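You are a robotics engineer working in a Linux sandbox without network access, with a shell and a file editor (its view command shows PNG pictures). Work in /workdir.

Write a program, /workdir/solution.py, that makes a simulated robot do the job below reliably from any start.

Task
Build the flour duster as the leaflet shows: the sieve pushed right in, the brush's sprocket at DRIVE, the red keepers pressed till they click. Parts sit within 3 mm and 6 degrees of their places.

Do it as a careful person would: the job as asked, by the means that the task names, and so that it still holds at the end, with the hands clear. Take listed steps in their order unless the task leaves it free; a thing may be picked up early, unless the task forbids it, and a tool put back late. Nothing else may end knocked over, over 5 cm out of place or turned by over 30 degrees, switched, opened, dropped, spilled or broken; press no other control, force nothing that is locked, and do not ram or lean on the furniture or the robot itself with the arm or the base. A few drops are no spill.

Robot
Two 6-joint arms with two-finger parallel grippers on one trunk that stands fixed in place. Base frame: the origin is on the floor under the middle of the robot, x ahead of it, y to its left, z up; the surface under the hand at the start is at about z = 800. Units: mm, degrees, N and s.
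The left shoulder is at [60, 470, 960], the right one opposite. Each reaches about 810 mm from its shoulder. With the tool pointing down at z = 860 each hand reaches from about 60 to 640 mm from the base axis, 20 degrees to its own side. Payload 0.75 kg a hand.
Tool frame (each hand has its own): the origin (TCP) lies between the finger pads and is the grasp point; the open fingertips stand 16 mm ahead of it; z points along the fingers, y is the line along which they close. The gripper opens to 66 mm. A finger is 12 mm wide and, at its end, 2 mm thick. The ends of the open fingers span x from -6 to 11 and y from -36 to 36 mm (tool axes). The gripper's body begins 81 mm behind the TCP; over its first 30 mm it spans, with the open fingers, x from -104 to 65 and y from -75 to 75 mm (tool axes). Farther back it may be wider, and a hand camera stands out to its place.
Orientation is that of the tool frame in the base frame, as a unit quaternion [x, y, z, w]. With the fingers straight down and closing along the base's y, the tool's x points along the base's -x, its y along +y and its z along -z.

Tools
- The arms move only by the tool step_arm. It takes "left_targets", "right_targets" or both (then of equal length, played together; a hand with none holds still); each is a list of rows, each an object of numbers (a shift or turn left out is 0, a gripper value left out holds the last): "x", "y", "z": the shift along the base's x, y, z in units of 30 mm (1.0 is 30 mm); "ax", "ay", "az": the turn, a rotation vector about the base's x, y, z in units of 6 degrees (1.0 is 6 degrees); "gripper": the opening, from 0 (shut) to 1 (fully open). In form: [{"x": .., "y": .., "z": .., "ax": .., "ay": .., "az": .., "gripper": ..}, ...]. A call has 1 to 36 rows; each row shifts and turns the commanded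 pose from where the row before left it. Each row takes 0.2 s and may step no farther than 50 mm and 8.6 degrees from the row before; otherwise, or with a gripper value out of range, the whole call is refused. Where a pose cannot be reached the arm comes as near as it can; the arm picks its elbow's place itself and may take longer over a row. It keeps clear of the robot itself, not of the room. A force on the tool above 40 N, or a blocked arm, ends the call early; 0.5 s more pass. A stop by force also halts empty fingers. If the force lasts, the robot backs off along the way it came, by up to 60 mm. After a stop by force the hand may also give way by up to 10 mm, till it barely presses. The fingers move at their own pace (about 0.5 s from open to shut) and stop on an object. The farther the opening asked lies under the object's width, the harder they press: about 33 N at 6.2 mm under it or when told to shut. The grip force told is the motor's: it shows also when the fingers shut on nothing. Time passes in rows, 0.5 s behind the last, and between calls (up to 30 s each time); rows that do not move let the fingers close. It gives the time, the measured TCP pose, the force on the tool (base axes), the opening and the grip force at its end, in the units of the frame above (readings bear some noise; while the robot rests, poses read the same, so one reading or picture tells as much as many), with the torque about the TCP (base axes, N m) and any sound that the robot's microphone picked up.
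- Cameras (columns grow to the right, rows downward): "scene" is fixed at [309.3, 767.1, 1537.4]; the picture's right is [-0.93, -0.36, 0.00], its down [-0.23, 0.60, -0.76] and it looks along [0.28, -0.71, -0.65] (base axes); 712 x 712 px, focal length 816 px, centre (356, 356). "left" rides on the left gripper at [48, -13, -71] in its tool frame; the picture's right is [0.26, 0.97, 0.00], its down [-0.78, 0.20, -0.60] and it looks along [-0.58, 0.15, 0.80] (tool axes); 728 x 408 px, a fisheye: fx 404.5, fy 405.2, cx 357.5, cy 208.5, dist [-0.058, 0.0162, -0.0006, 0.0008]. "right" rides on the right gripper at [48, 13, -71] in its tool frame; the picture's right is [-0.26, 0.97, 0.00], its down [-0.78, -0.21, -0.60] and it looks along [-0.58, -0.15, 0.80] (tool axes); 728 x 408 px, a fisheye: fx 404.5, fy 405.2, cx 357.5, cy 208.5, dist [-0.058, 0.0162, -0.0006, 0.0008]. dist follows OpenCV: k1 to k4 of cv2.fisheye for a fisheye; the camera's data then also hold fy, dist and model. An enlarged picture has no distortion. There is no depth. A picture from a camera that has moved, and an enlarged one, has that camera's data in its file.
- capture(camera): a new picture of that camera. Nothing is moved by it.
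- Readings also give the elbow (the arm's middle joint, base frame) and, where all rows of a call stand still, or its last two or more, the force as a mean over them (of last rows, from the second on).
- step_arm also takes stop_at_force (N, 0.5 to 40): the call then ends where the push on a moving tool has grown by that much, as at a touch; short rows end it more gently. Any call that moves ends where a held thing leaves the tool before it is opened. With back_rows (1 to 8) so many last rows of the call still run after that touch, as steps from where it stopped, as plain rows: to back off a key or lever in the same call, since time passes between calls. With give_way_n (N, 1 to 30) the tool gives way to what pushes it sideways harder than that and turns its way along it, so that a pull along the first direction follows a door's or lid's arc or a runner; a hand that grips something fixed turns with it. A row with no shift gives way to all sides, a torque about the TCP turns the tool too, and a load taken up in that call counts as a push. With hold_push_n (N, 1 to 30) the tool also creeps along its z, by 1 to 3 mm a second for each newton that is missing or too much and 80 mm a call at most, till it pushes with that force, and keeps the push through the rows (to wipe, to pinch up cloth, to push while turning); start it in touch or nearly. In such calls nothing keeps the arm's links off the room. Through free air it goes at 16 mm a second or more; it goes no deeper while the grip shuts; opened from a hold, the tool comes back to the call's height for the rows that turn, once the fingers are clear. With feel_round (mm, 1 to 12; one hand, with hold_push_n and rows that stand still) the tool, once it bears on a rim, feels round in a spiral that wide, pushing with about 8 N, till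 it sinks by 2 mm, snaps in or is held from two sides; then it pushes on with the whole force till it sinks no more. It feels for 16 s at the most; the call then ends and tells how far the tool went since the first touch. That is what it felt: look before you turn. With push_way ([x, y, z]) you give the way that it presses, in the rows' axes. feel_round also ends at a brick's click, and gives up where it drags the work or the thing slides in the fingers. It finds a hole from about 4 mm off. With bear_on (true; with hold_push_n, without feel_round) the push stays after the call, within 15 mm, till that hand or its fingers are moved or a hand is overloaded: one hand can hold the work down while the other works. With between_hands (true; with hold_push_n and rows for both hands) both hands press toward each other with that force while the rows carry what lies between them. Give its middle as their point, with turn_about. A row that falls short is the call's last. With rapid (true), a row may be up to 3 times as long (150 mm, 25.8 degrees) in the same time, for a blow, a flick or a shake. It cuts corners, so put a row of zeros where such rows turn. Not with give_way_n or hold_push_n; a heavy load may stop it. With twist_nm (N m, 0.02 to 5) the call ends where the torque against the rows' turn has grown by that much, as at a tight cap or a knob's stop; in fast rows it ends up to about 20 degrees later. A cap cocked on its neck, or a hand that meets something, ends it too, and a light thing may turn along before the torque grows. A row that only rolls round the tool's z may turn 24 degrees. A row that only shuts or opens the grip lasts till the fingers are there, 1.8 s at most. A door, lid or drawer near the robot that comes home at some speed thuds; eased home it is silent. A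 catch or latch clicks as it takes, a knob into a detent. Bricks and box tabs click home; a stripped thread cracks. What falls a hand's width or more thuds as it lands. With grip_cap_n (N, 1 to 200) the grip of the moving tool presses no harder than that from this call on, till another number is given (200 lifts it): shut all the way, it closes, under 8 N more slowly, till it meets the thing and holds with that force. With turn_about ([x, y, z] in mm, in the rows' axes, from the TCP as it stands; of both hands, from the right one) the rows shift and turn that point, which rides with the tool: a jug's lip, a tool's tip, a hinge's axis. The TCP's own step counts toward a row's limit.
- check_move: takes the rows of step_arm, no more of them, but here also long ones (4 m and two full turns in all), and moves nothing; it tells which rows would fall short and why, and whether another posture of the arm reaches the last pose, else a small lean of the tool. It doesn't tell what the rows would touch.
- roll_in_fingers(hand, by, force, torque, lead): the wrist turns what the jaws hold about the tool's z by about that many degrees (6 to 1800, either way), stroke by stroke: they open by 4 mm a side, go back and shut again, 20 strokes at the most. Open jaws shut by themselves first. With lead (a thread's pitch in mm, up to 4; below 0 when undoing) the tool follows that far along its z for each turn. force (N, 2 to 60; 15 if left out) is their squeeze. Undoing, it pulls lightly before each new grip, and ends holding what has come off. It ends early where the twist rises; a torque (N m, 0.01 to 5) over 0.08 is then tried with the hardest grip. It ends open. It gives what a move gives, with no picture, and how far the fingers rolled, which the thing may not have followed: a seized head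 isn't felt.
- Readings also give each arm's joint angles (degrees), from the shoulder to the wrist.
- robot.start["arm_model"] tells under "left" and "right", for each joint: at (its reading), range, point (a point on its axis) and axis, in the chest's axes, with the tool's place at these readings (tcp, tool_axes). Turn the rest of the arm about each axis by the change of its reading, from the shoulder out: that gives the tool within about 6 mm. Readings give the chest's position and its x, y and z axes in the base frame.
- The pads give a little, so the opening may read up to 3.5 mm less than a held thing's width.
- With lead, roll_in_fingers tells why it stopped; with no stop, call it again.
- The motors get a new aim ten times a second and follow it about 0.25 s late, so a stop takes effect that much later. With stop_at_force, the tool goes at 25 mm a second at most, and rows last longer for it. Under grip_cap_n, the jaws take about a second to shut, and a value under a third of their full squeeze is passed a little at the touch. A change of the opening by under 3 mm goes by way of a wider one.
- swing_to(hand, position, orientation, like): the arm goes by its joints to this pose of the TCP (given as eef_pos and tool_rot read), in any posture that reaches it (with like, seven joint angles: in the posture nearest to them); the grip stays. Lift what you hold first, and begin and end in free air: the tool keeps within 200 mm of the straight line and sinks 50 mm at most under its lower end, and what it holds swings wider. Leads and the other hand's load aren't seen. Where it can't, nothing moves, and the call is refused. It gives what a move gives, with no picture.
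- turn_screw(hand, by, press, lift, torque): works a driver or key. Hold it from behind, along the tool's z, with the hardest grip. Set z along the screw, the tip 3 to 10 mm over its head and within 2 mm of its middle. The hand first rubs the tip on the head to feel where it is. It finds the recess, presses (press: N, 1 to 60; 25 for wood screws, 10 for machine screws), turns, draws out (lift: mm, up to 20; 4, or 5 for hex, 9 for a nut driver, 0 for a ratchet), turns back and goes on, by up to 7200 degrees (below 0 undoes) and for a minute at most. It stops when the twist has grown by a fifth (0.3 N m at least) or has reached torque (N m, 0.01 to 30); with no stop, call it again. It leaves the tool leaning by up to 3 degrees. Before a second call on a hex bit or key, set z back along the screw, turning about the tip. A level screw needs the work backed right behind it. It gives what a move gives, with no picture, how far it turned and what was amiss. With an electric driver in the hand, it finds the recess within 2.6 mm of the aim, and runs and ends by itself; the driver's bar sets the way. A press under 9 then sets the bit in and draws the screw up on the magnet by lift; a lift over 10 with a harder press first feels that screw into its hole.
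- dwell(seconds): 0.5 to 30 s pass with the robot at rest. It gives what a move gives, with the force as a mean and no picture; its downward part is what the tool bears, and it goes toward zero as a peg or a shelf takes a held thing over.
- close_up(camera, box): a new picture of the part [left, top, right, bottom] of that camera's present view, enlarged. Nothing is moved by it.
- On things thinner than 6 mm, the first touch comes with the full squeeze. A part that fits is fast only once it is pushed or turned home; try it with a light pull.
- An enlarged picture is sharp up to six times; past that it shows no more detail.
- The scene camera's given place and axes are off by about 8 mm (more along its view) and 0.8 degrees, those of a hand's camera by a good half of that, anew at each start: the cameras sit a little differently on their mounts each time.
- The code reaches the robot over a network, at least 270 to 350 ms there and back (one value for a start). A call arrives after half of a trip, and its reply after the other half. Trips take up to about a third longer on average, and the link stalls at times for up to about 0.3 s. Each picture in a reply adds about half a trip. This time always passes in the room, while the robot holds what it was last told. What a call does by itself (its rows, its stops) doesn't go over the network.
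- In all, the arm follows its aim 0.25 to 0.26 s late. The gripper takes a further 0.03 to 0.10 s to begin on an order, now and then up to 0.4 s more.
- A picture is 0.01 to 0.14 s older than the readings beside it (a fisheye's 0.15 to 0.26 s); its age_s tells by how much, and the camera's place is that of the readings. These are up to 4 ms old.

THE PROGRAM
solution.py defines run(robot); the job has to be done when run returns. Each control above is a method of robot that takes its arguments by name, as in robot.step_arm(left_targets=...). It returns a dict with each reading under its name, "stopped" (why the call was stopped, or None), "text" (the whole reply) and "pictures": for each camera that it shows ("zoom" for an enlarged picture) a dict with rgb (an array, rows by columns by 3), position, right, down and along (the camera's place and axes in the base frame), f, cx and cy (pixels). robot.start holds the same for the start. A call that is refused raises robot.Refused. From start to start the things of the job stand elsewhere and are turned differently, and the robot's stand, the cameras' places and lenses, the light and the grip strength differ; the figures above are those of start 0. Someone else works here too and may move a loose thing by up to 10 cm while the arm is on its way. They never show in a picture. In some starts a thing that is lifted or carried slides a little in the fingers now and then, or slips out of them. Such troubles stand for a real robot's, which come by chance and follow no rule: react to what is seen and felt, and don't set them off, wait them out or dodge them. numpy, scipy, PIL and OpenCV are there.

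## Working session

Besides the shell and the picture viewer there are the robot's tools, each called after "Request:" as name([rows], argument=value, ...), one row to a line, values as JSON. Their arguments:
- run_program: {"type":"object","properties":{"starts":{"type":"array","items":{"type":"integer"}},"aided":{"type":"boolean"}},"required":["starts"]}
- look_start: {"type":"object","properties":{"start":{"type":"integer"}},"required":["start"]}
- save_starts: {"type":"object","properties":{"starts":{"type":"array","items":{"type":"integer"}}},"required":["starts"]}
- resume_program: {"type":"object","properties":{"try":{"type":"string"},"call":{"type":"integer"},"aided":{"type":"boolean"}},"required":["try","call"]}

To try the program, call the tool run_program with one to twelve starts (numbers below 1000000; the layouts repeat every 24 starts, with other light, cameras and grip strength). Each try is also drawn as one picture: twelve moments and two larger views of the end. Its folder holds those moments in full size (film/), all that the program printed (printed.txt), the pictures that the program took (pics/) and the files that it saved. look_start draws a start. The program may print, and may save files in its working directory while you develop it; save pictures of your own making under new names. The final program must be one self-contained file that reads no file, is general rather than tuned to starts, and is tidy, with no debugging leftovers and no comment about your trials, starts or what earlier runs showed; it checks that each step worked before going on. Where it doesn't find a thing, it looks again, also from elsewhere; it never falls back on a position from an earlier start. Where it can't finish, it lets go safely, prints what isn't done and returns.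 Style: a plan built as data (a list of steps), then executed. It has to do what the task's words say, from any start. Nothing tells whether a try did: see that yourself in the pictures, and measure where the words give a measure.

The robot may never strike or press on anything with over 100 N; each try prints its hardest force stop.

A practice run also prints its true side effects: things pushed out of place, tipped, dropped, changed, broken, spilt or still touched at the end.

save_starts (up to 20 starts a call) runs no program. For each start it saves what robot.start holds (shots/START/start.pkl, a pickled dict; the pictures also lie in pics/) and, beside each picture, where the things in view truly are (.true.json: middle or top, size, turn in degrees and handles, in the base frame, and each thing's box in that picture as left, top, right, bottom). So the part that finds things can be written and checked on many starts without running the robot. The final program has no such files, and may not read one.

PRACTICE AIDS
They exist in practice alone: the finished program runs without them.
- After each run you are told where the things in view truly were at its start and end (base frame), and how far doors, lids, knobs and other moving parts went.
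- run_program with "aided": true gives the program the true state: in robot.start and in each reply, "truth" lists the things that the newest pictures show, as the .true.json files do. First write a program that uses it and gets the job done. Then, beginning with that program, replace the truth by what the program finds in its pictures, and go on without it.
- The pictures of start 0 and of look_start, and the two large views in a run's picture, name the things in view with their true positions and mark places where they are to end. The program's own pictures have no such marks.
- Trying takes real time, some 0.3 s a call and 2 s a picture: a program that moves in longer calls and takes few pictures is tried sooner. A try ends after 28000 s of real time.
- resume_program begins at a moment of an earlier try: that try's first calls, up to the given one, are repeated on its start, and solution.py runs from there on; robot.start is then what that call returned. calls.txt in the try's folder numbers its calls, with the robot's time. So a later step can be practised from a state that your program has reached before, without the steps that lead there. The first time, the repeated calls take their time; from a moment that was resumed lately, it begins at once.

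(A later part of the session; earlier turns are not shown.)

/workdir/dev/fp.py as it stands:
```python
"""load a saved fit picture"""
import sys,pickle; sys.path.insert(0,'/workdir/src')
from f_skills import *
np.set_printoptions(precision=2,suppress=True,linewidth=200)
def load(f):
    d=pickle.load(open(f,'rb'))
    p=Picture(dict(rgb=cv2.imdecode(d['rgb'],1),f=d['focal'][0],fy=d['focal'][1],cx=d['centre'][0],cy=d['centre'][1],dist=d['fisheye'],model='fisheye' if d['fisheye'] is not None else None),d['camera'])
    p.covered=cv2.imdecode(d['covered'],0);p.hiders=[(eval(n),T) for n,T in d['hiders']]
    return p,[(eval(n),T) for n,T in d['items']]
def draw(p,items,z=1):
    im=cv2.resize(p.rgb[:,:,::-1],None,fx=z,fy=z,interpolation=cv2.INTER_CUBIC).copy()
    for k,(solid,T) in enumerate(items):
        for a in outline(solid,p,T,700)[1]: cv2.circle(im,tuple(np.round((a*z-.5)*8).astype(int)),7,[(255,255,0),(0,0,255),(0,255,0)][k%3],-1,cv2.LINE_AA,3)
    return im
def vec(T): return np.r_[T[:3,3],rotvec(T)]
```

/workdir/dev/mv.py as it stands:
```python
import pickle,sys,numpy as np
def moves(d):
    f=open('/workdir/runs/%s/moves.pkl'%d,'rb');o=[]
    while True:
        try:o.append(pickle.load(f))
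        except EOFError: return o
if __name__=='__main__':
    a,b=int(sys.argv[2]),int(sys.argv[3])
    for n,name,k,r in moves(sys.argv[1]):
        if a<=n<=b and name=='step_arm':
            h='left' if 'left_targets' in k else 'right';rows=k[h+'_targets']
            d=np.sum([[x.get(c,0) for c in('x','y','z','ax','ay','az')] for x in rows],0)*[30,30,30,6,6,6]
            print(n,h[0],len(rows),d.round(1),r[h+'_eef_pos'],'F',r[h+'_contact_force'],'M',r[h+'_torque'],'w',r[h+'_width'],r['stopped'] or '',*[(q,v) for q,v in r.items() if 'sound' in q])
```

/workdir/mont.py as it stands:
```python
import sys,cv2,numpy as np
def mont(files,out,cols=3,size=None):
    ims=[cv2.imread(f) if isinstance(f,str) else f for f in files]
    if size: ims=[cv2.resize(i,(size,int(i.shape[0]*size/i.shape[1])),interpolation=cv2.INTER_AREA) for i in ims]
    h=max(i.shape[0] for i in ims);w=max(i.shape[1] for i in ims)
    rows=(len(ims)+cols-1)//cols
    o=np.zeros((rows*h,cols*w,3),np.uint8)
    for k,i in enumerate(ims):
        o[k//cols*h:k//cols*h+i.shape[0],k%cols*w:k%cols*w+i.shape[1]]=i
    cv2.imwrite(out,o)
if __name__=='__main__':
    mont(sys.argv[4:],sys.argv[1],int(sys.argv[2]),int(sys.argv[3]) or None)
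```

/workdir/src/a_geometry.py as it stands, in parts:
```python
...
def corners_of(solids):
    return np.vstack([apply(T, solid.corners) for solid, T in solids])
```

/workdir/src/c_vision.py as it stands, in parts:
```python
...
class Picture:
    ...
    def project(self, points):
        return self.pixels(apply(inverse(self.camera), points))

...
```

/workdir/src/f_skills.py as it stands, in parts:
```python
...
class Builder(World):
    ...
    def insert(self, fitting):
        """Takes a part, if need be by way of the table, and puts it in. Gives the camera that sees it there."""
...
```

```bash
cd /workdir; cat runs/024_start13/trace.txt | grep -v "refine\|took\|move_aside" | cut -c1-240; F=runs/024_start13/fits; python mont.py v/a.png 3 620 $F/*hold_brush.jpg $F/*hold_lid.jpg $F/*plug.jpg
```

```text
[126 0s] == step 5 push the sieve in
[128 260s] spot trough right 1.62 (400.1 54.4 -1.6 y-145.3 t0.3) err [-1.1  1.3 -1.6] y-0 tilt 0 1.4s
[131 269s] spot sieve left 1.79 (706.5 380.0 17.6 y96.0 t0.6) err [-1.6 -0.1  0.6] y0 tilt 0 1.0s
[131 269s] take sieve left w32 pad [  0. -28.   9.] tilt 38 q [-10.  52.  57.  18.  35. -28.]
[136 278s]   reach 1 [-0.4  1.  -0.1] (1.3, 2)
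[138 281s] set_down sieve (335.0 420.0 -0.5 y-60.0 t0.0) q [ -0.  23. 118. -18.  73. 161.]
[140 288s] hold sieve True 0.52 w31.7 moved [ 0.6  0.4  3.5 -0.7 -5.5 -0.7] err [-2.1 -0.   0.7] y0 tilt 11
[141 292s]   reach 1 [-0.8  0.9  1.3] (3,)
[142 293s]   push lag [ 0.7 -0.2 -0.9] F [0.6, 0.4, 5.5] w 31.6
[147 303s] spot sieve left 2.09 (335.8 419.9 0.6 y-60.3 t0.8) err [-1.2 -0.2  0.6] y-0 tilt 0 1.0s
[147 303s] take sieve left w32 pad [  0. -38.   9.] tilt 1 q [-16.   2. 140.   1.  38. -47.]
[153 314s] insert sieve q [-50.  32.  85.  -0.  63.   5.]
[156 322s] trough by right 0.44 moved [-0.7 -1.3  0.1  0.   0.2  0.1] (399.1 54.9 0.1 y-145.2 t0.2) err [-2.   1.9  0.1] y-0 tilt 0
[156 322s] hold sieve True 0.44 w31.5 moved [ 0.6 -0.3 -0.8 -0.2  0.6  0.2] err [-1.8 -0.5  1.8] y0 tilt 1
[156 322s]   ray [-0.74, -0.46, -0.49]
[156 322s]   fused err [-1.8 -0.5  1.8] y0 tilt 1 trough err [-2.   1.9  0.1] y-0 tilt 0
[158 328s]   home_in 2 [ 0.1 -0.8 -0.6] [ 0.2 -0.3  0.3]
[159 331s]   push lag [-0.1  1.6 -1.6] F [-5.9, 6.6, 1.4] w 31.5
[160 331s] trough by right 0.46 moved [-0.1  0.  -0.2 -0.   0.1 -0. ] (399.2 55.0 -0.1 y-145.2 t0.2) err [-1.9  1.9 -0.1] y-0 tilt 0
[161 337s]   push lag [ 0.9 -1.4 -0.7] F [-9.7, 12.1, 8.0] w 31.5
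[165 342s] trough by right 0.43 moved [ 0.2  0.1 -0.1 -0.   0.   0. ] (399.1 54.8 -0.2 y-145.2 t0.3) err [-2.1  1.7 -0.2] y-0 tilt 0
[165 342s]   ray [-0.81, -0.18, -0.55]
[165 342s] INSPECT sieve right 0.65 [-0.1  0.4  2.4 -0.5 -0.6  0.8] err [-2.2  0.9  1.7] y1 tilt 0
[165 342s]   ray [-0.81, -0.18, -0.55]
[165 342s]   MISFIT [-0.4  2.4] [-0.1  0.4  2.4 -0.5 -0.6  0.8]
[165 342s] == step 6 seat the bearing opposite DRIVE
[168 352s] spot bearing left 2.02 (440.4 314.6 1.5 y74.9 t0.4) err [-1.5  0.6  1.6] y-0 tilt 0 2.8s
[168 352s] take bearing left w15 pad [0.  0.  7.5] tilt 15 q [-23.  18. 117.   4.  30. -11.]
[174 364s] insert bearing q [-40.  36.  77.  -5.  53.  18.]
[176 368s] trough by left 0.54 moved [-0.3  1.6  0.3  0.1 -0.2  0.1] (400.1 53.1 0.4 y-145.1 t0.1) err [-1.   0.1  0.4] y-0 tilt 0
[176 368s] hold bearing True 0.68 w14.4 moved [-0.4  0.8 -0.2  0.1 -0.1 -1.1] err [-0.8 -0.2  1.3] y-0 tilt 1
[176 368s]   ray [-0.07, 0.66, -0.75]
[176 368s]   fused err [-0.8 -0.2  1.3] y-0 tilt 1 trough err [-1.   0.1  0.4] y-0 tilt 0
[179 376s]   home_in 3 [ 0.2  0.3 -0.4] [ 0.1 -0.2  0.1]
[180 378s]   push lag [-0.5 -0.1 -1.2] F [1.5, -2.2, 3.0] w 14.4
[181 380s]   push lag [-0.4  0.8 -4.2] F [2.7, -1.6, 12.3] w 14.4
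[185 385s] trough by left 0.60 moved [-0.3  0.5  0.5 -0.1 -0.1 -0.1] (400.4 53.0 1.0 y-145.2 t0.1) err [-0.6 -0.   1. ] y-0 tilt 0
[185 385s]   ray [-0.05, 0.56, -0.83]
[185 385s] INSPECT bearing left 0.62 [ 0.4 -0.4  0.2 -0.6  0.  -0.3] err [-0.9 -0.4  1.5] y-0 tilt 0
[185 385s]   ray [-0.05, 0.56, -0.83]
[185 385s]   MISFIT [0.2 0.5] [ 0.4 -0.4  0.2 -0.6  0.  -0.3]
[185 385s] == step 7 seat the bearing at DRIVE
[187 391s] spot bearing left 2.03 (440.8 246.0 1.3 y58.5 t0.0) err [-1.2  1.   1.4] y-0 tilt 0 2.7s
[187 391s] take bearing left w15 pad [0.  0.  7.5] tilt 7 q [-30.  25. 103.  -0.  44.   1.]
[193 402s]   reach 2 [-0.2 -0.5 -1. ] (1.3, 2)
[195 405s] insert bearing q [-61.  38.  72.   1.  63.  -6.]
[197 409s] trough by left 0.49 moved [ 0.4 -0.3 -0.2  0.1 -0.   0. ] (399.9 52.9 0.7 y-145.2 t0.1) err [-1.1 -0.1  0.7] y-0 tilt 0
[197 409s] hold bearing True 0.60 w14.3 moved [0.5 0.6 0.1 0.  0.4 0.1] err [-1.7 -0.3  0.8] y-0 tilt 1
[197 409s]   ray [-0.08, 0.56, -0.83]
[197 409s]   fused err [-1.7 -0.3  0.8] y-0 tilt 1 trough err [-1.1 -0.1  0.7] y-0 tilt 0
[202 421s]   home_in 5 [-0.8 -0.2 -1.2] [-0.   0.2 -0.2]
[203 423s]   push lag [ 0.8  0.  -2.2] F [0.5, -0.7, 2.7] w 14.3
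[204 426s]   push lag [-0.2  0.4 -5.8] F [1.4, -2.3, 14.3] w 14.3
[205 427s]   push lag [-0.4  0.7 -5.5] F [-5.1, 9.7, 15.7] w 14.3
[209 432s] trough by left 0.52 moved [-0.   0.9 -0.5 -0.2  0.1 -0. ] (400.4 52.3 0.4 y-145.2 t0.2) err [-0.5 -0.8  0.4] y-0 tilt 0
[209 432s]   ray [-0.05, 0.45, -0.89]
[209 432s] INSPECT bearing left 0.63 [ 0.2 -0.2  0.5 -0.1 -0.1  0.5] err [-0.4 -0.5  1.2] y0 tilt 0
[209 432s]   ray [-0.05, 0.45, -0.89]
[209 432s]   MISFIT [0.5 0.3] [ 0.2 -0.2  0.5 -0.1 -0.1  0.5]
[209 432s] == step 8 lay the brush in
[212 440s] spot brush right 1.95 (534.1 -260.1 32.7 y-88.6 t0.4) err [-1.7 -2.1 -0.4] y0 tilt 11 1.0s
[212 440s] take brush right w41 pad [0. 0. 0.] tilt 30 q [ 12.  37.  83.  35.  59. -97.]
[218 453s] insert brush q [ 61.  42.  67. -19.  44.  36.]
[221 465s] trough by left 0.53 moved [-0.1 -1.4  0.   0.2  0.2  0.1] (400.2 53.4 0.4 y-145.1 t0.2) err [-0.9  0.3  0.4] y-0 tilt 0
[221 465s] hold brush True 0.08 w39.6 moved [-1.3 -1.8  3.5 -2.6  0.4  1. ] err [-2.4 -0.9  1. ] y0 tilt 8
[221 465s]   ray [0.51, 0.73, -0.46]
[223 470s] trough by left 0.54 moved [ 0.4  0.3 -0.5  0.2 -0.3 -0.1] (399.8 52.3 -0.1 y-145.1 t0.2) err [-1.3 -0.6 -0.1] y-0 tilt 0
[223 470s] hold brush True 0.41 w39.6 moved [ 0.4 -0.2  1.1  0.  -0.2  0.1] err [-2.1 -0.   0.8] y0 tilt 8
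[223 470s]   ray [0.66, 0.35, -0.66]
[223 470s]   fused err [-2.3 -0.1  1.3] y0 tilt 8 trough err [-1.3 -0.6 -0.1] y-0 tilt 0
[229 484s]   home_in 6 [1.6 0.7 4.4] [ 0.3  0.  -0.5]
[230 485s]   push lag [-0.4 -0.6 -7.5] F [1.2, 2.8, 1.6] w 39.6
[232 498s] STOPPED stopped in row 2 (right hand): it sank and bears again, or is held from two sides; the commanded pose is now the measured one
[233 500s] PRINT lay the brush in: the right arm was stopped: stopped in row 2 (right hand): it sank and bears again, or is held from two sides; the commanded pose is now the measured one
[235 502s] insert brush q [ 63.  43.  66. -23.  47.  39.]
[239 514s] trough by left 0.55 moved [-0.8  0.1  0.4 -0.3  0.1 -0.1] (400.3 53.3 0.3 y-145.3 t0.1) err [-0.7  0.2  0.3] y-0 tilt 0
[239 514s] hold brush True 0.48 w39.6 moved [-1.7 -0.2 -1.3 -0.3  0.1  0.5] err [-1.2 -1.5  0.1] y-0 tilt 8
[239 514s]   ray [0.28, 0.79, -0.55]
[241 519s] trough by left 0.54 moved [ 0.6 -0.1 -0.3  0.3 -0.1  0.1] (399.8 52.4 -0.1 y-145.2 t0.2) err [-1.2 -0.4 -0.1] y-0 tilt 0
[241 519s] hold brush True 0.09 w39.6 moved [-0.6  1.7 -0.8 -0.2 -0.8 -0.4] err [-2.1  0.   1.9] y0 tilt 8
[241 519s]   ray [0.68, 0.33, -0.65]
[241 519s]   fused err [-2.2 -0.3  1.7] y0 tilt 8 trough err [-1.2 -0.4 -0.1] y-0 tilt 0
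[243 526s]   home_in 2 [0.5 0.4 1. ] [ 0.2  0.1 -0.4]
[244 527s]   push lag [-0.1  0.1 -1.5] F [-0.4, 1.3, 1.9] w 39.6
[245 529s]   push lag [-0.1 -0.3 -0.6] F [0.9, 1.0, 2.3] w 39.6
[249 534s] trough by left 0.61 moved [-0.   0.2 -0.3 -0.   0.  -0. ] (400.0 52.3 -0.3 y-145.2 t0.2) err [-1.  -0.6 -0.3] y-0 tilt 0
[249 534s]   ray [0.58, 0.28, -0.76]
[249 534s] INSPECT brush left 0.41 [ 1.1 -0.1 -1.8 -0.2  0.1 -0.2] err [-3.1 -3.  -1.9] y-0 tilt 11
[249 534s]   ray [0.58, 0.28, -0.76]
[252 543s] trough by right 0.44 moved [-0.9 -1.6 -0.3 -0.2  0.5 -0.1] (400.2 54.6 -0.6 y-145.3 t0.5) err [-1.1  1.4 -0.6] y-0 tilt 0
[252 543s] INSPECT brush right 0.18 [-0.5 -0.9 -0.9  0.   0.2  0.2] err [-2.4  0.5 -1.3] y-0 tilt 11
[252 543s]   ray [-0.59, 0.13, -0.8]
[254 550s] trough by right 0.55 moved [-0.3 -0.7  0.2  0.2 -0.4  0.1] (399.8 55.0 -0.4 y-145.2 t0.1) err [-1.3  2.1 -0.4] y-0 tilt 0
[254 550s]   ray [-0.5, -0.44, -0.75]
[254 550s] INSPECT brush right 0.33 [-0.8 -1.6 -1.5 -0.1  1.  -0.6] err [-2.7  2.1 -1.7] y-1 tilt 11
[254 550s]   ray [-0.5, -0.44, -0.75]
[254 550s]   MISFIT [-0.4  0.8] [-0.  -0.8 -0.3 -0.1  0.6 -0.4]
[254 550s] == step 9 click in the keeper opposite DRIVE
[257 560s] spot keeper left 2.28 (447.6 418.9 1.0 y28.9 t0.1) err [-1.4  0.9  1.5] y-0 tilt 0 2.6s
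[257 560s] take keeper left w15 pad [ 0.   0.  22.5] tilt 15 q [ -1.  16. 116. -20.  42.  74.]
[263 573s] insert keeper q [-39.  33.  75.  -5.  58.  18.]
[265 576s] trough by left 0.56 moved [ 1.   1.6  1.3 -0.1 -0.   0.1] (399.7 53.3 0.9 y-145.0 t0.0) err [-1.3  0.3  0.9] y-0 tilt 0
[265 576s] hold keeper True 0.71 w14.1 moved [-0.2  0.7 -0.6 -1.2 -0.  -1. ] err [-1.  -0.3  1. ] y-0 tilt 1
[265 576s]   ray [-0.08, 0.61, -0.79]
[265 576s]   fused err [-1.  -0.3  1. ] y-0 tilt 1 trough err [-1.3  0.3  0.9] y-0 tilt 0
[268 584s]   home_in 3 [0.  0.1 2.1] [-0.1 -0.2 -0.3]
[269 586s]   push lag [-0.7  0.2 -2.3] F [0.7, -0.6, 3.2] w 14.1
[270 588s] SOUND snap
[270 588s]   push lag [-0.   0.  -5.1] F [1.1, -0.4, 12.3] w 14.1
[274 593s] trough by left 0.68 moved [-0.2  0.9 -0.5 -0.2  0.  -0.1] (400.2 53.0 0.4 y-145.1 t0.2) err [-0.7 -0.2  0.4] y-0 tilt 0
[274 593s]   ray [-0.04, 0.52, -0.85]
[274 593s] INSPECT keeper left 0.70 [ 0.1  0.1  0.9 -0.1 -0.1  0.1] err [-0.6 -0.3  1.4] y-0 tilt 0
[274 593s]   ray [-0.04, 0.52, -0.85]
[274 593s]   MISFIT [0.9 0.1] [ 0.1  0.1  0.9 -0.1 -0.1  0.1]
[274 593s] == step 10 click in the keeper at DRIVE
[276 598s] spot keeper left 2.29 (539.3 300.5 8.9 y147.2 t0.2) err [-0.6  0.5  1.4] y0 tilt 0 2.2s
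[276 598s] take keeper left w15 pad [ 0.   0.  22.5] tilt 7 q [-22.  37.  77.   8.  65. -83.]
[282 610s] insert keeper q [-61.  36.  69.   1.  68.  -6.]
[284 616s] trough by left 0.49 moved [-0.1 -0.5  0.7 -0.  -0.1  0. ] (399.8 53.4 0.9 y-145.1 t0.2) err [-1.1  0.3  0.9] y-0 tilt 0
[284 616s] hold keeper True 0.67 w14.2 moved [-1.2  0.7  0.9 -0.   0.3 -0.4] err [-0.9 -1.   1.2] y0 tilt 2
[284 616s]   ray [-0.04, 0.5, -0.86]
[284 616s]   fused err [-0.9 -1.   1.2] y0 tilt 2 trough err [-1.1  0.3  0.9] y-0 tilt 0
[289 628s]   home_in 5 [ 0.2 -0.1  0.1] [-0.   0.   0.1]
[290 630s]   push lag [-0.3  0.4 -2.4] F [0.6, -2.1, 4.0] w 14.2
[291 632s] SOUND snap
[291 632s]   push lag [ 0.   0.4 -5. ] F [2.0, -3.0, 13.1] w 14.2
[295 636s] trough by left 0.62 moved [ 0.2  0.9 -0.5  0.   0.1 -0.2] (400.4 52.4 0.6 y-145.2 t0.2) err [-0.6 -0.7  0.6] y-0 tilt 0
[295 636s]   ray [-0.05, 0.42, -0.91]
[295 636s] INSPECT keeper left 0.71 [ 0.1 -0.   0.7 -0.2 -0.   0. ] err [-0.7 -0.4  1.2] y-0 tilt 0
[295 636s]   ray [-0.05, 0.42, -0.91]
[295 636s]   MISFIT [0.7 0.1] [ 0.1 -0.   0.7 -0.2 -0.   0. ]
[295 636s] == step 11 put the lid on
[298 646s] spot lid right 1.61 (660.6 -314.9 7.7 y96.5 t0.1) err [-1.4 -1.9 -0.3] y-1 tilt 0 0.8s
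[298 646s] take lid right w54 pad [ 0.  0. 22.] tilt 22 q [16. 47. 62. -5. 49. 11.]
[303 654s]   reach 1 [0.7 0.5 0. ] (1.3, 2)
[305 657s] set_down lid (405.0 -245.0 0.0 y90.0 t0.0) q [ 40.  16. 120. -30.  30.  64.]
[307 662s] hold lid True 0.40 w55.2 moved [ 3.  -0.2 -0.9 -0.1 -1.5 -0. ] err [-4.  -0.3 -0.1] y-0 tilt 2
[308 664s]   reach 1 [-0.9 -0.5 -0.1] (3,)
[309 666s]   push lag [-0.5 -0.1 -0.8] F [0.8, 2.4, 3.4] w 55.2
[314 672s] spot lid right 1.74 (407.9 -245.0 -0.4 y90.2 t0.1) err [-1.1 -1.  -0.4] y0 tilt 0 1.1s
[314 672s] take lid right w14 pad [ 0.  0. 22.] tilt 30 q [  19.   20.  116.   44.   43. -104.]
[319 683s]   reach 1 [ 0.2 -0.  -0.2] (1.3, 2)
[321 686s] insert lid q [ 61.  39.  64. -16.  51.  34.]
[324 696s] trough by left 0.48 moved [-0.2 -1.  -0.2  0.1  0.2  0.1] (400.4 53.4 0.4 y-145.1 t0.2) err [-0.7  0.2  0.4] y-0 tilt 0
[324 696s] hold lid True 0.05 w13.3 moved [-1.9 -3.8  0.  -1.   1.2  1.6] err [ 0.9 -2.9  0.2] y-1 tilt 2
[324 696s]   ray [0.21, 0.88, -0.43]
[326 702s] trough by left 0.63 moved [ 0.5 -0.3 -0.6  0.3 -0.1 -0.1] (400.1 52.8 -0.2 y-145.2 t0.3) err [-1.1 -0.2 -0.2] y-0 tilt 0
[326 702s] hold lid True 0.41 w13.3 moved [ 0.7  2.3 -0.6 -0.3 -0.9 -1.1] err [-2.1 -1.4  0.4] y0 tilt 2
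[326 702s]   ray [0.82, 0.4, -0.41]
[326 702s]   fused err [-1.7 -1.   0.6] y-0 tilt 2 trough err [-1.1 -0.2 -0.2] y-0 tilt 0
[328 708s]   home_in 2 [ 0.2 -0.   1. ] [0.2 0.  0. ]
[329 710s]   push lag [-0.2  0.1 -4.9] F [0.1, 1.5, 2.8] w 13.3
[330 712s]   push lag [ 0.3  0.  -2.4] F [-0.2, 0.6, 6.8] w 13.3
[334 716s] trough by left 0.64 moved [ 0.   0.2 -0.4 -0.   0.   0. ] (400.2 52.7 -0.6 y-145.1 t0.3) err [-1.  -0.3 -0.6] y-0 tilt 0
[334 716s]   ray [0.79, 0.37, -0.48]
[334 716s] INSPECT lid left 0.44 [ 0.6  1.   1.2  1.2 -0.3  0.3] err [-1.2  0.5  0.6] y0 tilt 0
[334 716s]   ray [0.79, 0.37, -0.48]
[337 727s] trough by right 0.51 moved [-1.5 -0.9 -0.5 -0.4  0.1 -0.1] (400.7 55.0 -1.1 y-145.2 t0.4) err [-0.4  1.7 -1.1] y-0 tilt 0
[337 727s]   ray [-0.62, 0.15, -0.77]
[337 727s] INSPECT lid right 0.43 [-0.5  0.2 -0.7 -1.6 -0.7  0.4] err [-1.4  1.5 -1.8] y0 tilt 0
[337 727s]   ray [-0.62, 0.15, -0.77]
[337 727s]   MISFIT [0.2 1.3] [-1.1  0.3  0.2 -0.2 -0.5  0.4]
[337 727s] == step 12 check that the sieve is still right in
[340 736s] trough by left 0.51 moved [ 2.1  1.1  1.3  0.3 -0.3  0.1] (399.5 52.6 0.4 y-145.1 t0.0) err [-1.5 -0.3  0.4] y-0 tilt 0
[340 736s]   ray [-0.14, 0.63, -0.76]
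[340 736s] INSPECT sieve left 0.43 [-0.9 -0.4  0.9 -0.7  0.8  0.1] err [-1.6 -0.2  0.7] y-0 tilt 0
[340 736s]   ray [-0.14, 0.63, -0.76]
[340 736s]   MISFIT [0.3 1.2] [-0.9 -0.4  0.9 -0.7  0.8  0.1]
[340 736s] == step 13 take the hands away
[341 743s] == step 14 end
[343 746s] spot lid left 1.76 (400.3 52.8 81.1 y35.0 t0.7) err [-0.6 -0.3  1.1] y0 tilt 0 1.0s
[343 746s] take lid left w14 pad [ 0.  0. 22.] tilt 1 q [-51.  41.  55.  -0.  85. -86.]
[347 754s]   reach 1 [ 0.6 -0.1 -0.2] (2,)
[349 757s]   reach 1 [-0.6 -0.9  0.9] (1.3, 2)
[356 771s] set_down lid (370.0 315.0 0.0 y0.0 t0.0) q [-27.  13. 120.   0.  47. -26.]
[358 775s] hold lid True 0.27 w13.3 moved [0.  0.2 0.7 0.5 0.7 0.1] err [-1.5  0.2  1. ] y-0 tilt 1
[359 778s]   reach 1 [ 0.2 -1.1 -0.3] (3,)
[360 780s]   push lag [-0.  -0.4 -1.3] F [1.0, 0.5, 4.8] w 13.3
[366 789s] spot trough right 1.77 (400.3 54.4 -1.0 y-145.3 t0.5) err [-1.1  1.2 -1. ] y-0 tilt 0 1.2s
[366 789s] take keeper left w15 pad [ 0.   0.  22.5] tilt 15 q [-40.  34.  74.  -5.  58.  18.]
[371 800s]   reach 1 [-0.3 -0.3 -2.3] (2,)
[373 803s]   reach 1 [-0.2  0.2 -0.9] (1.3, 2)
[374 804s] PULL
[375 805s] SOUND pop
[375 805s]   push lag [0.2 0.1 1.1] F [0.1, 0.2, -5.1] w 14.2
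[376 807s] PUSH
[377 808s] SOUND snap
[377 808s]   push lag [-0.1  0.1 -4.7] F [-1.8, 3.0, 12.7] w 14.2
[378 809s] SIDE
[379 810s]   push lag [-2.4 -1.6 -0. ] F [8.1, -4.1, -1.9] w 14.2
[380 812s] SOUND pop
[380 812s]   push lag [-2.2 -1.4 -0.1] F [9.6, -5.6, -0.4] w 14.2
[382 814s]   push lag [1.9 2.  0.3] F [-7.7, 5.7, 2.4] w 14.2
[383 816s]   push lag [2.  1.8 0.2] F [-2.6, 0.1, -3.2] w 14.2
[385 818s] SOUND snap
[385 818s]   push lag [ 0.7 -1.8  0.2] F [-12.3, 10.9, -1.0] w 14.2
[386 819s] SOUND pop
[386 819s]   push lag [-0.6 -0.3  0.1] F [-8.0, 7.2, 3.6] w 14.2
[387 820s] SOUND snap
[389 824s] cpu 88
```

View /workdir/v/a.png

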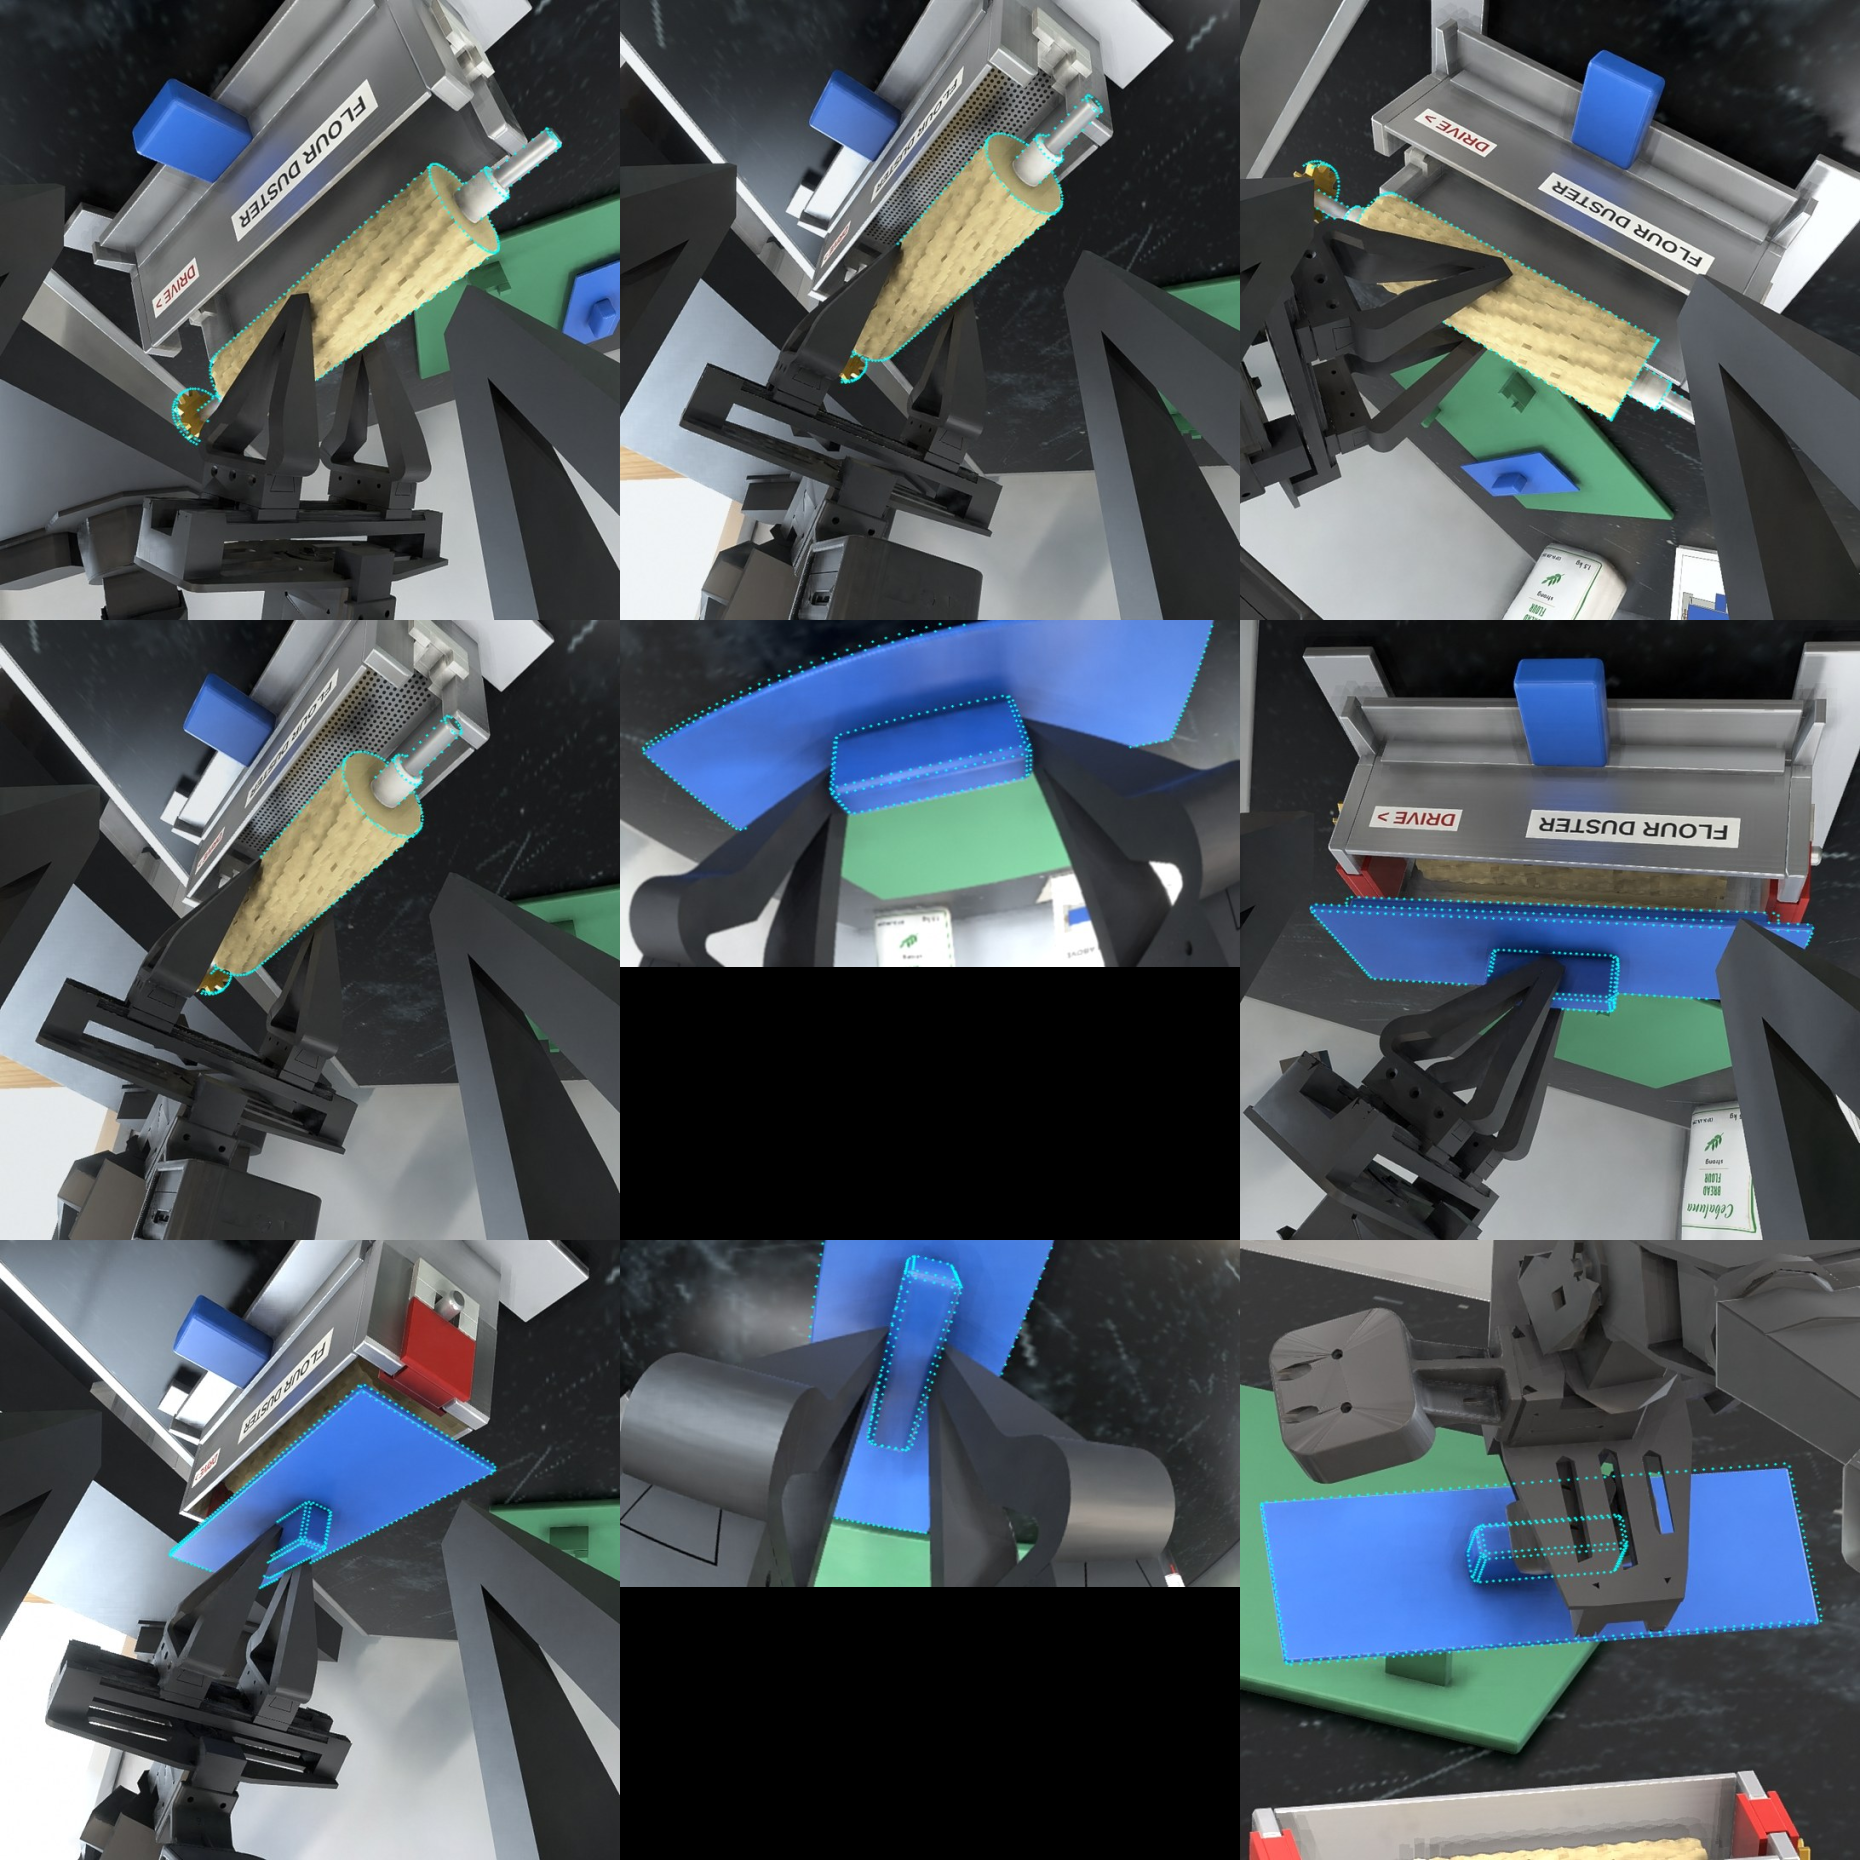

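```bash
cd /workdir; cat > /tmp/v1.py <<'EOF'
import sys; sys.path.insert(0,'/workdir/dev')
from fp import *
import glob
ims=[]
for f in ['024_start13/fits/324_hold_lid','023_start13/fits/327_hold_lid','023_start13/fits/305_hold_lid','023_start13/fits/341_inspect']:
    p,it=load('/workdir/runs/'+f+'.pkl')
    px=p.project(corners_of(it));lo=np.maximum(px.min(0)-25,0).astype(int);hi=(px.max(0)+25).astype(int)
    im=p.rgb[lo[1]:hi[1],lo[0]:hi[0],::-1];im=(255*(im/255.)**.7).astype(np.uint8)
    s=1600/im.shape[1];ims.append(cv2.resize(im,None,fx=s,fy=s,interpolation=cv2.INTER_CUBIC)[:520,:1599])
cv2.imwrite('/workdir/v/a.png',np.vstack(ims))
EOF
python /tmp/v1.py; python dev/mv.py 024_start13 224 233;python dev/mv.py 024_start13 374 388
```

```text
224 r 5 [ -5.9  -0.6 -13.6   0.4  -1.2  -0.3] [391.9, 54.9, 913.7] F [-0.9, -1.5, -0.5] M [-0.09, -0.05, -0.06] w 39.6 
225 r 6 [-0.6  1.   7.2  0.4 -0.   0.4] [391.5, 55.0, 920.6] F [1.9, 3.1, 0.6] M [-0.24, 0.05, -0.1] w 39.6 
226 r 6 [-0.1  0.8  1.4  0.4  0.1 -0.3] [390.8, 55.4, 918.5] F [-0.1, -0.1, -1.9] M [0.12, -0.12, 0.06] w 39.6 
227 r 6 [ 0.5  0.3  3.1 -0.2 -0.1  0.2] [392.6, 56.0, 924.6] F [-2.3, -5.1, -0.7] M [0.12, -0.1, 0.08] w 39.6 
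228 r 5 [-1.1 -0.3 -2.4  0.1 -0.1 -0.5] [392.2, 55.0, 921.5] F [1.9, 3.7, 0.6] M [-0.11, 0.07, -0.04] w 39.6 
229 r 5 [-0.8  0.8  0.6 -0.2 -0.1  0.6] [389.8, 55.2, 917.9] F [2.1, 6.3, -1.0] M [-0.08, -0.01, -0.02] w 39.6 
230 r 3 [ -0.8   0.1 -10.   -0.1  -0.1   0. ] [390.2, 55.8, 915.8] F [1.2, 2.8, 1.6] M [-0.22, 0.19, -0.08] w 39.6 
231 r 2 [ 0.9  2.3 17.1  1.  -0.4 -0.3] [391.1, 55.9, 920.9] F [-3.6, -6.7, -5.0] M [0.24, -0.1, 0.11] w 39.6 
232 r 2 [0. 0. 0. 0. 0. 0.] [395.1, 56.5, 896.1] F [3.3, 6.1, 7.0] M [-0.26, 0.32, 0.01] w 39.5 stopped in row 2 (right hand): it sank and bears again, or is held from two sides; the commanded pose is now the measured one
233 r 8 [-0.3  1.5 50.8  0.8 -0.4  0. ] [394.7, 55.7, 924.8] F [1.6, 2.4, -8.0] M [0.21, -0.14, 0.12] w 39.6 
374 l 1 [0 0 0 0 0 0] [479.0, 104.9, 894.3] F [-1.8, 2.2, 3.9] M [0.1, 0.15, -0.02] w 14.2 
375 l 2 [ 2.8 -0.6 18.5 -0.9 -1.1  0.1] [478.8, 104.8, 896.7] F [0.1, 0.2, -5.1] M [-0.15, -0.13, 0.01] w 14.2 
376 l 2 [-1.8  0.8 -9.9  0.7  0.9 -0.2] [478.6, 105.4, 896.2] F [-2.6, 2.7, -0.7] M [-0.21, -0.1, 0.01] w 14.2 
377 l 3 [ -0.8   2.2 -16.1   0.3   0.6   0.2] [479.1, 104.8, 894.0] F [-1.8, 3.0, 12.7] M [0.24, 0.22, -0.14] w 14.2 
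378 l 2 [ 1.1 -2.2 13.4 -0.5 -1.  -0.2] [478.8, 104.8, 894.3] F [-7.4, 5.3, -3.9] M [-0.36, -0.31, 0.03] w 14.2 
379 l 2 [-3.4 -3.1  5.3 -0.6 -0.2  0.1] [478.9, 104.8, 894.3] F [8.1, -4.1, -1.9] M [-0.01, 0.01, -0.14] w 14.2 
380 l 2 [-2.4 -1.6 -0.  -0.2  0.1  0.1] [478.7, 104.6, 894.4] F [9.6, -5.6, -0.4] M [0.08, 0.17, -0.04] w 14.2 
381 l 2 [ 6.   4.  -4.7  0.7  0.2  0.4] [479.1, 104.8, 894.4] F [1.5, -1.3, -0.3] M [0.04, 0.22, -0.02] w 14.2 
382 l 2 [ 3.3  2.6 -5.   0.2  0.6 -0.5] [479.6, 104.6, 894.0] F [-7.7, 5.7, 2.4] M [0.05, -0.03, 0.01] w 14.2 
383 l 2 [ 1.2  2.6  9.7 -0.8 -0.7  0.3] [479.5, 104.8, 894.1] F [-2.6, 0.1, -3.2] M [-0.06, -0.2, -0.03] w 14.2 
384 l 2 [-4.1 -4.9 -5.1  0.6  0.4 -0.7] [479.6, 104.7, 894.1] F [0.5, -1.1, 0.6] M [0.07, 0.26, 0.01] w 14.2 
385 l 2 [ 1.6 -4.  -4.4  0.2 -0.1  0.2] [480.0, 104.2, 894.1] F [-12.3, 10.9, -1.0] M [-0.23, -0.22, -0.09] w 14.2 
386 l 2 [ 0.3 -2.3  0.3 -0.4  0.   0.4] [481.3, 102.7, 894.2] F [-8.0, 7.2, 3.6] M [0.23, 0.24, -0.09] w 14.2 
387 l 2 [-0.1  4.2  4.3  0.2 -0.   0. ] [481.4, 102.8, 894.1] F [2.4, -2.5, 5.6] M [0.34, 0.13, -0.07] w 14.2 
388 l 1 [0 0 0 0 0 0] [482.1, 102.8, 894.2] F [3.2, -2.2, 0.3] M [0.04, 0.21, 0.0] w 20.1 
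```

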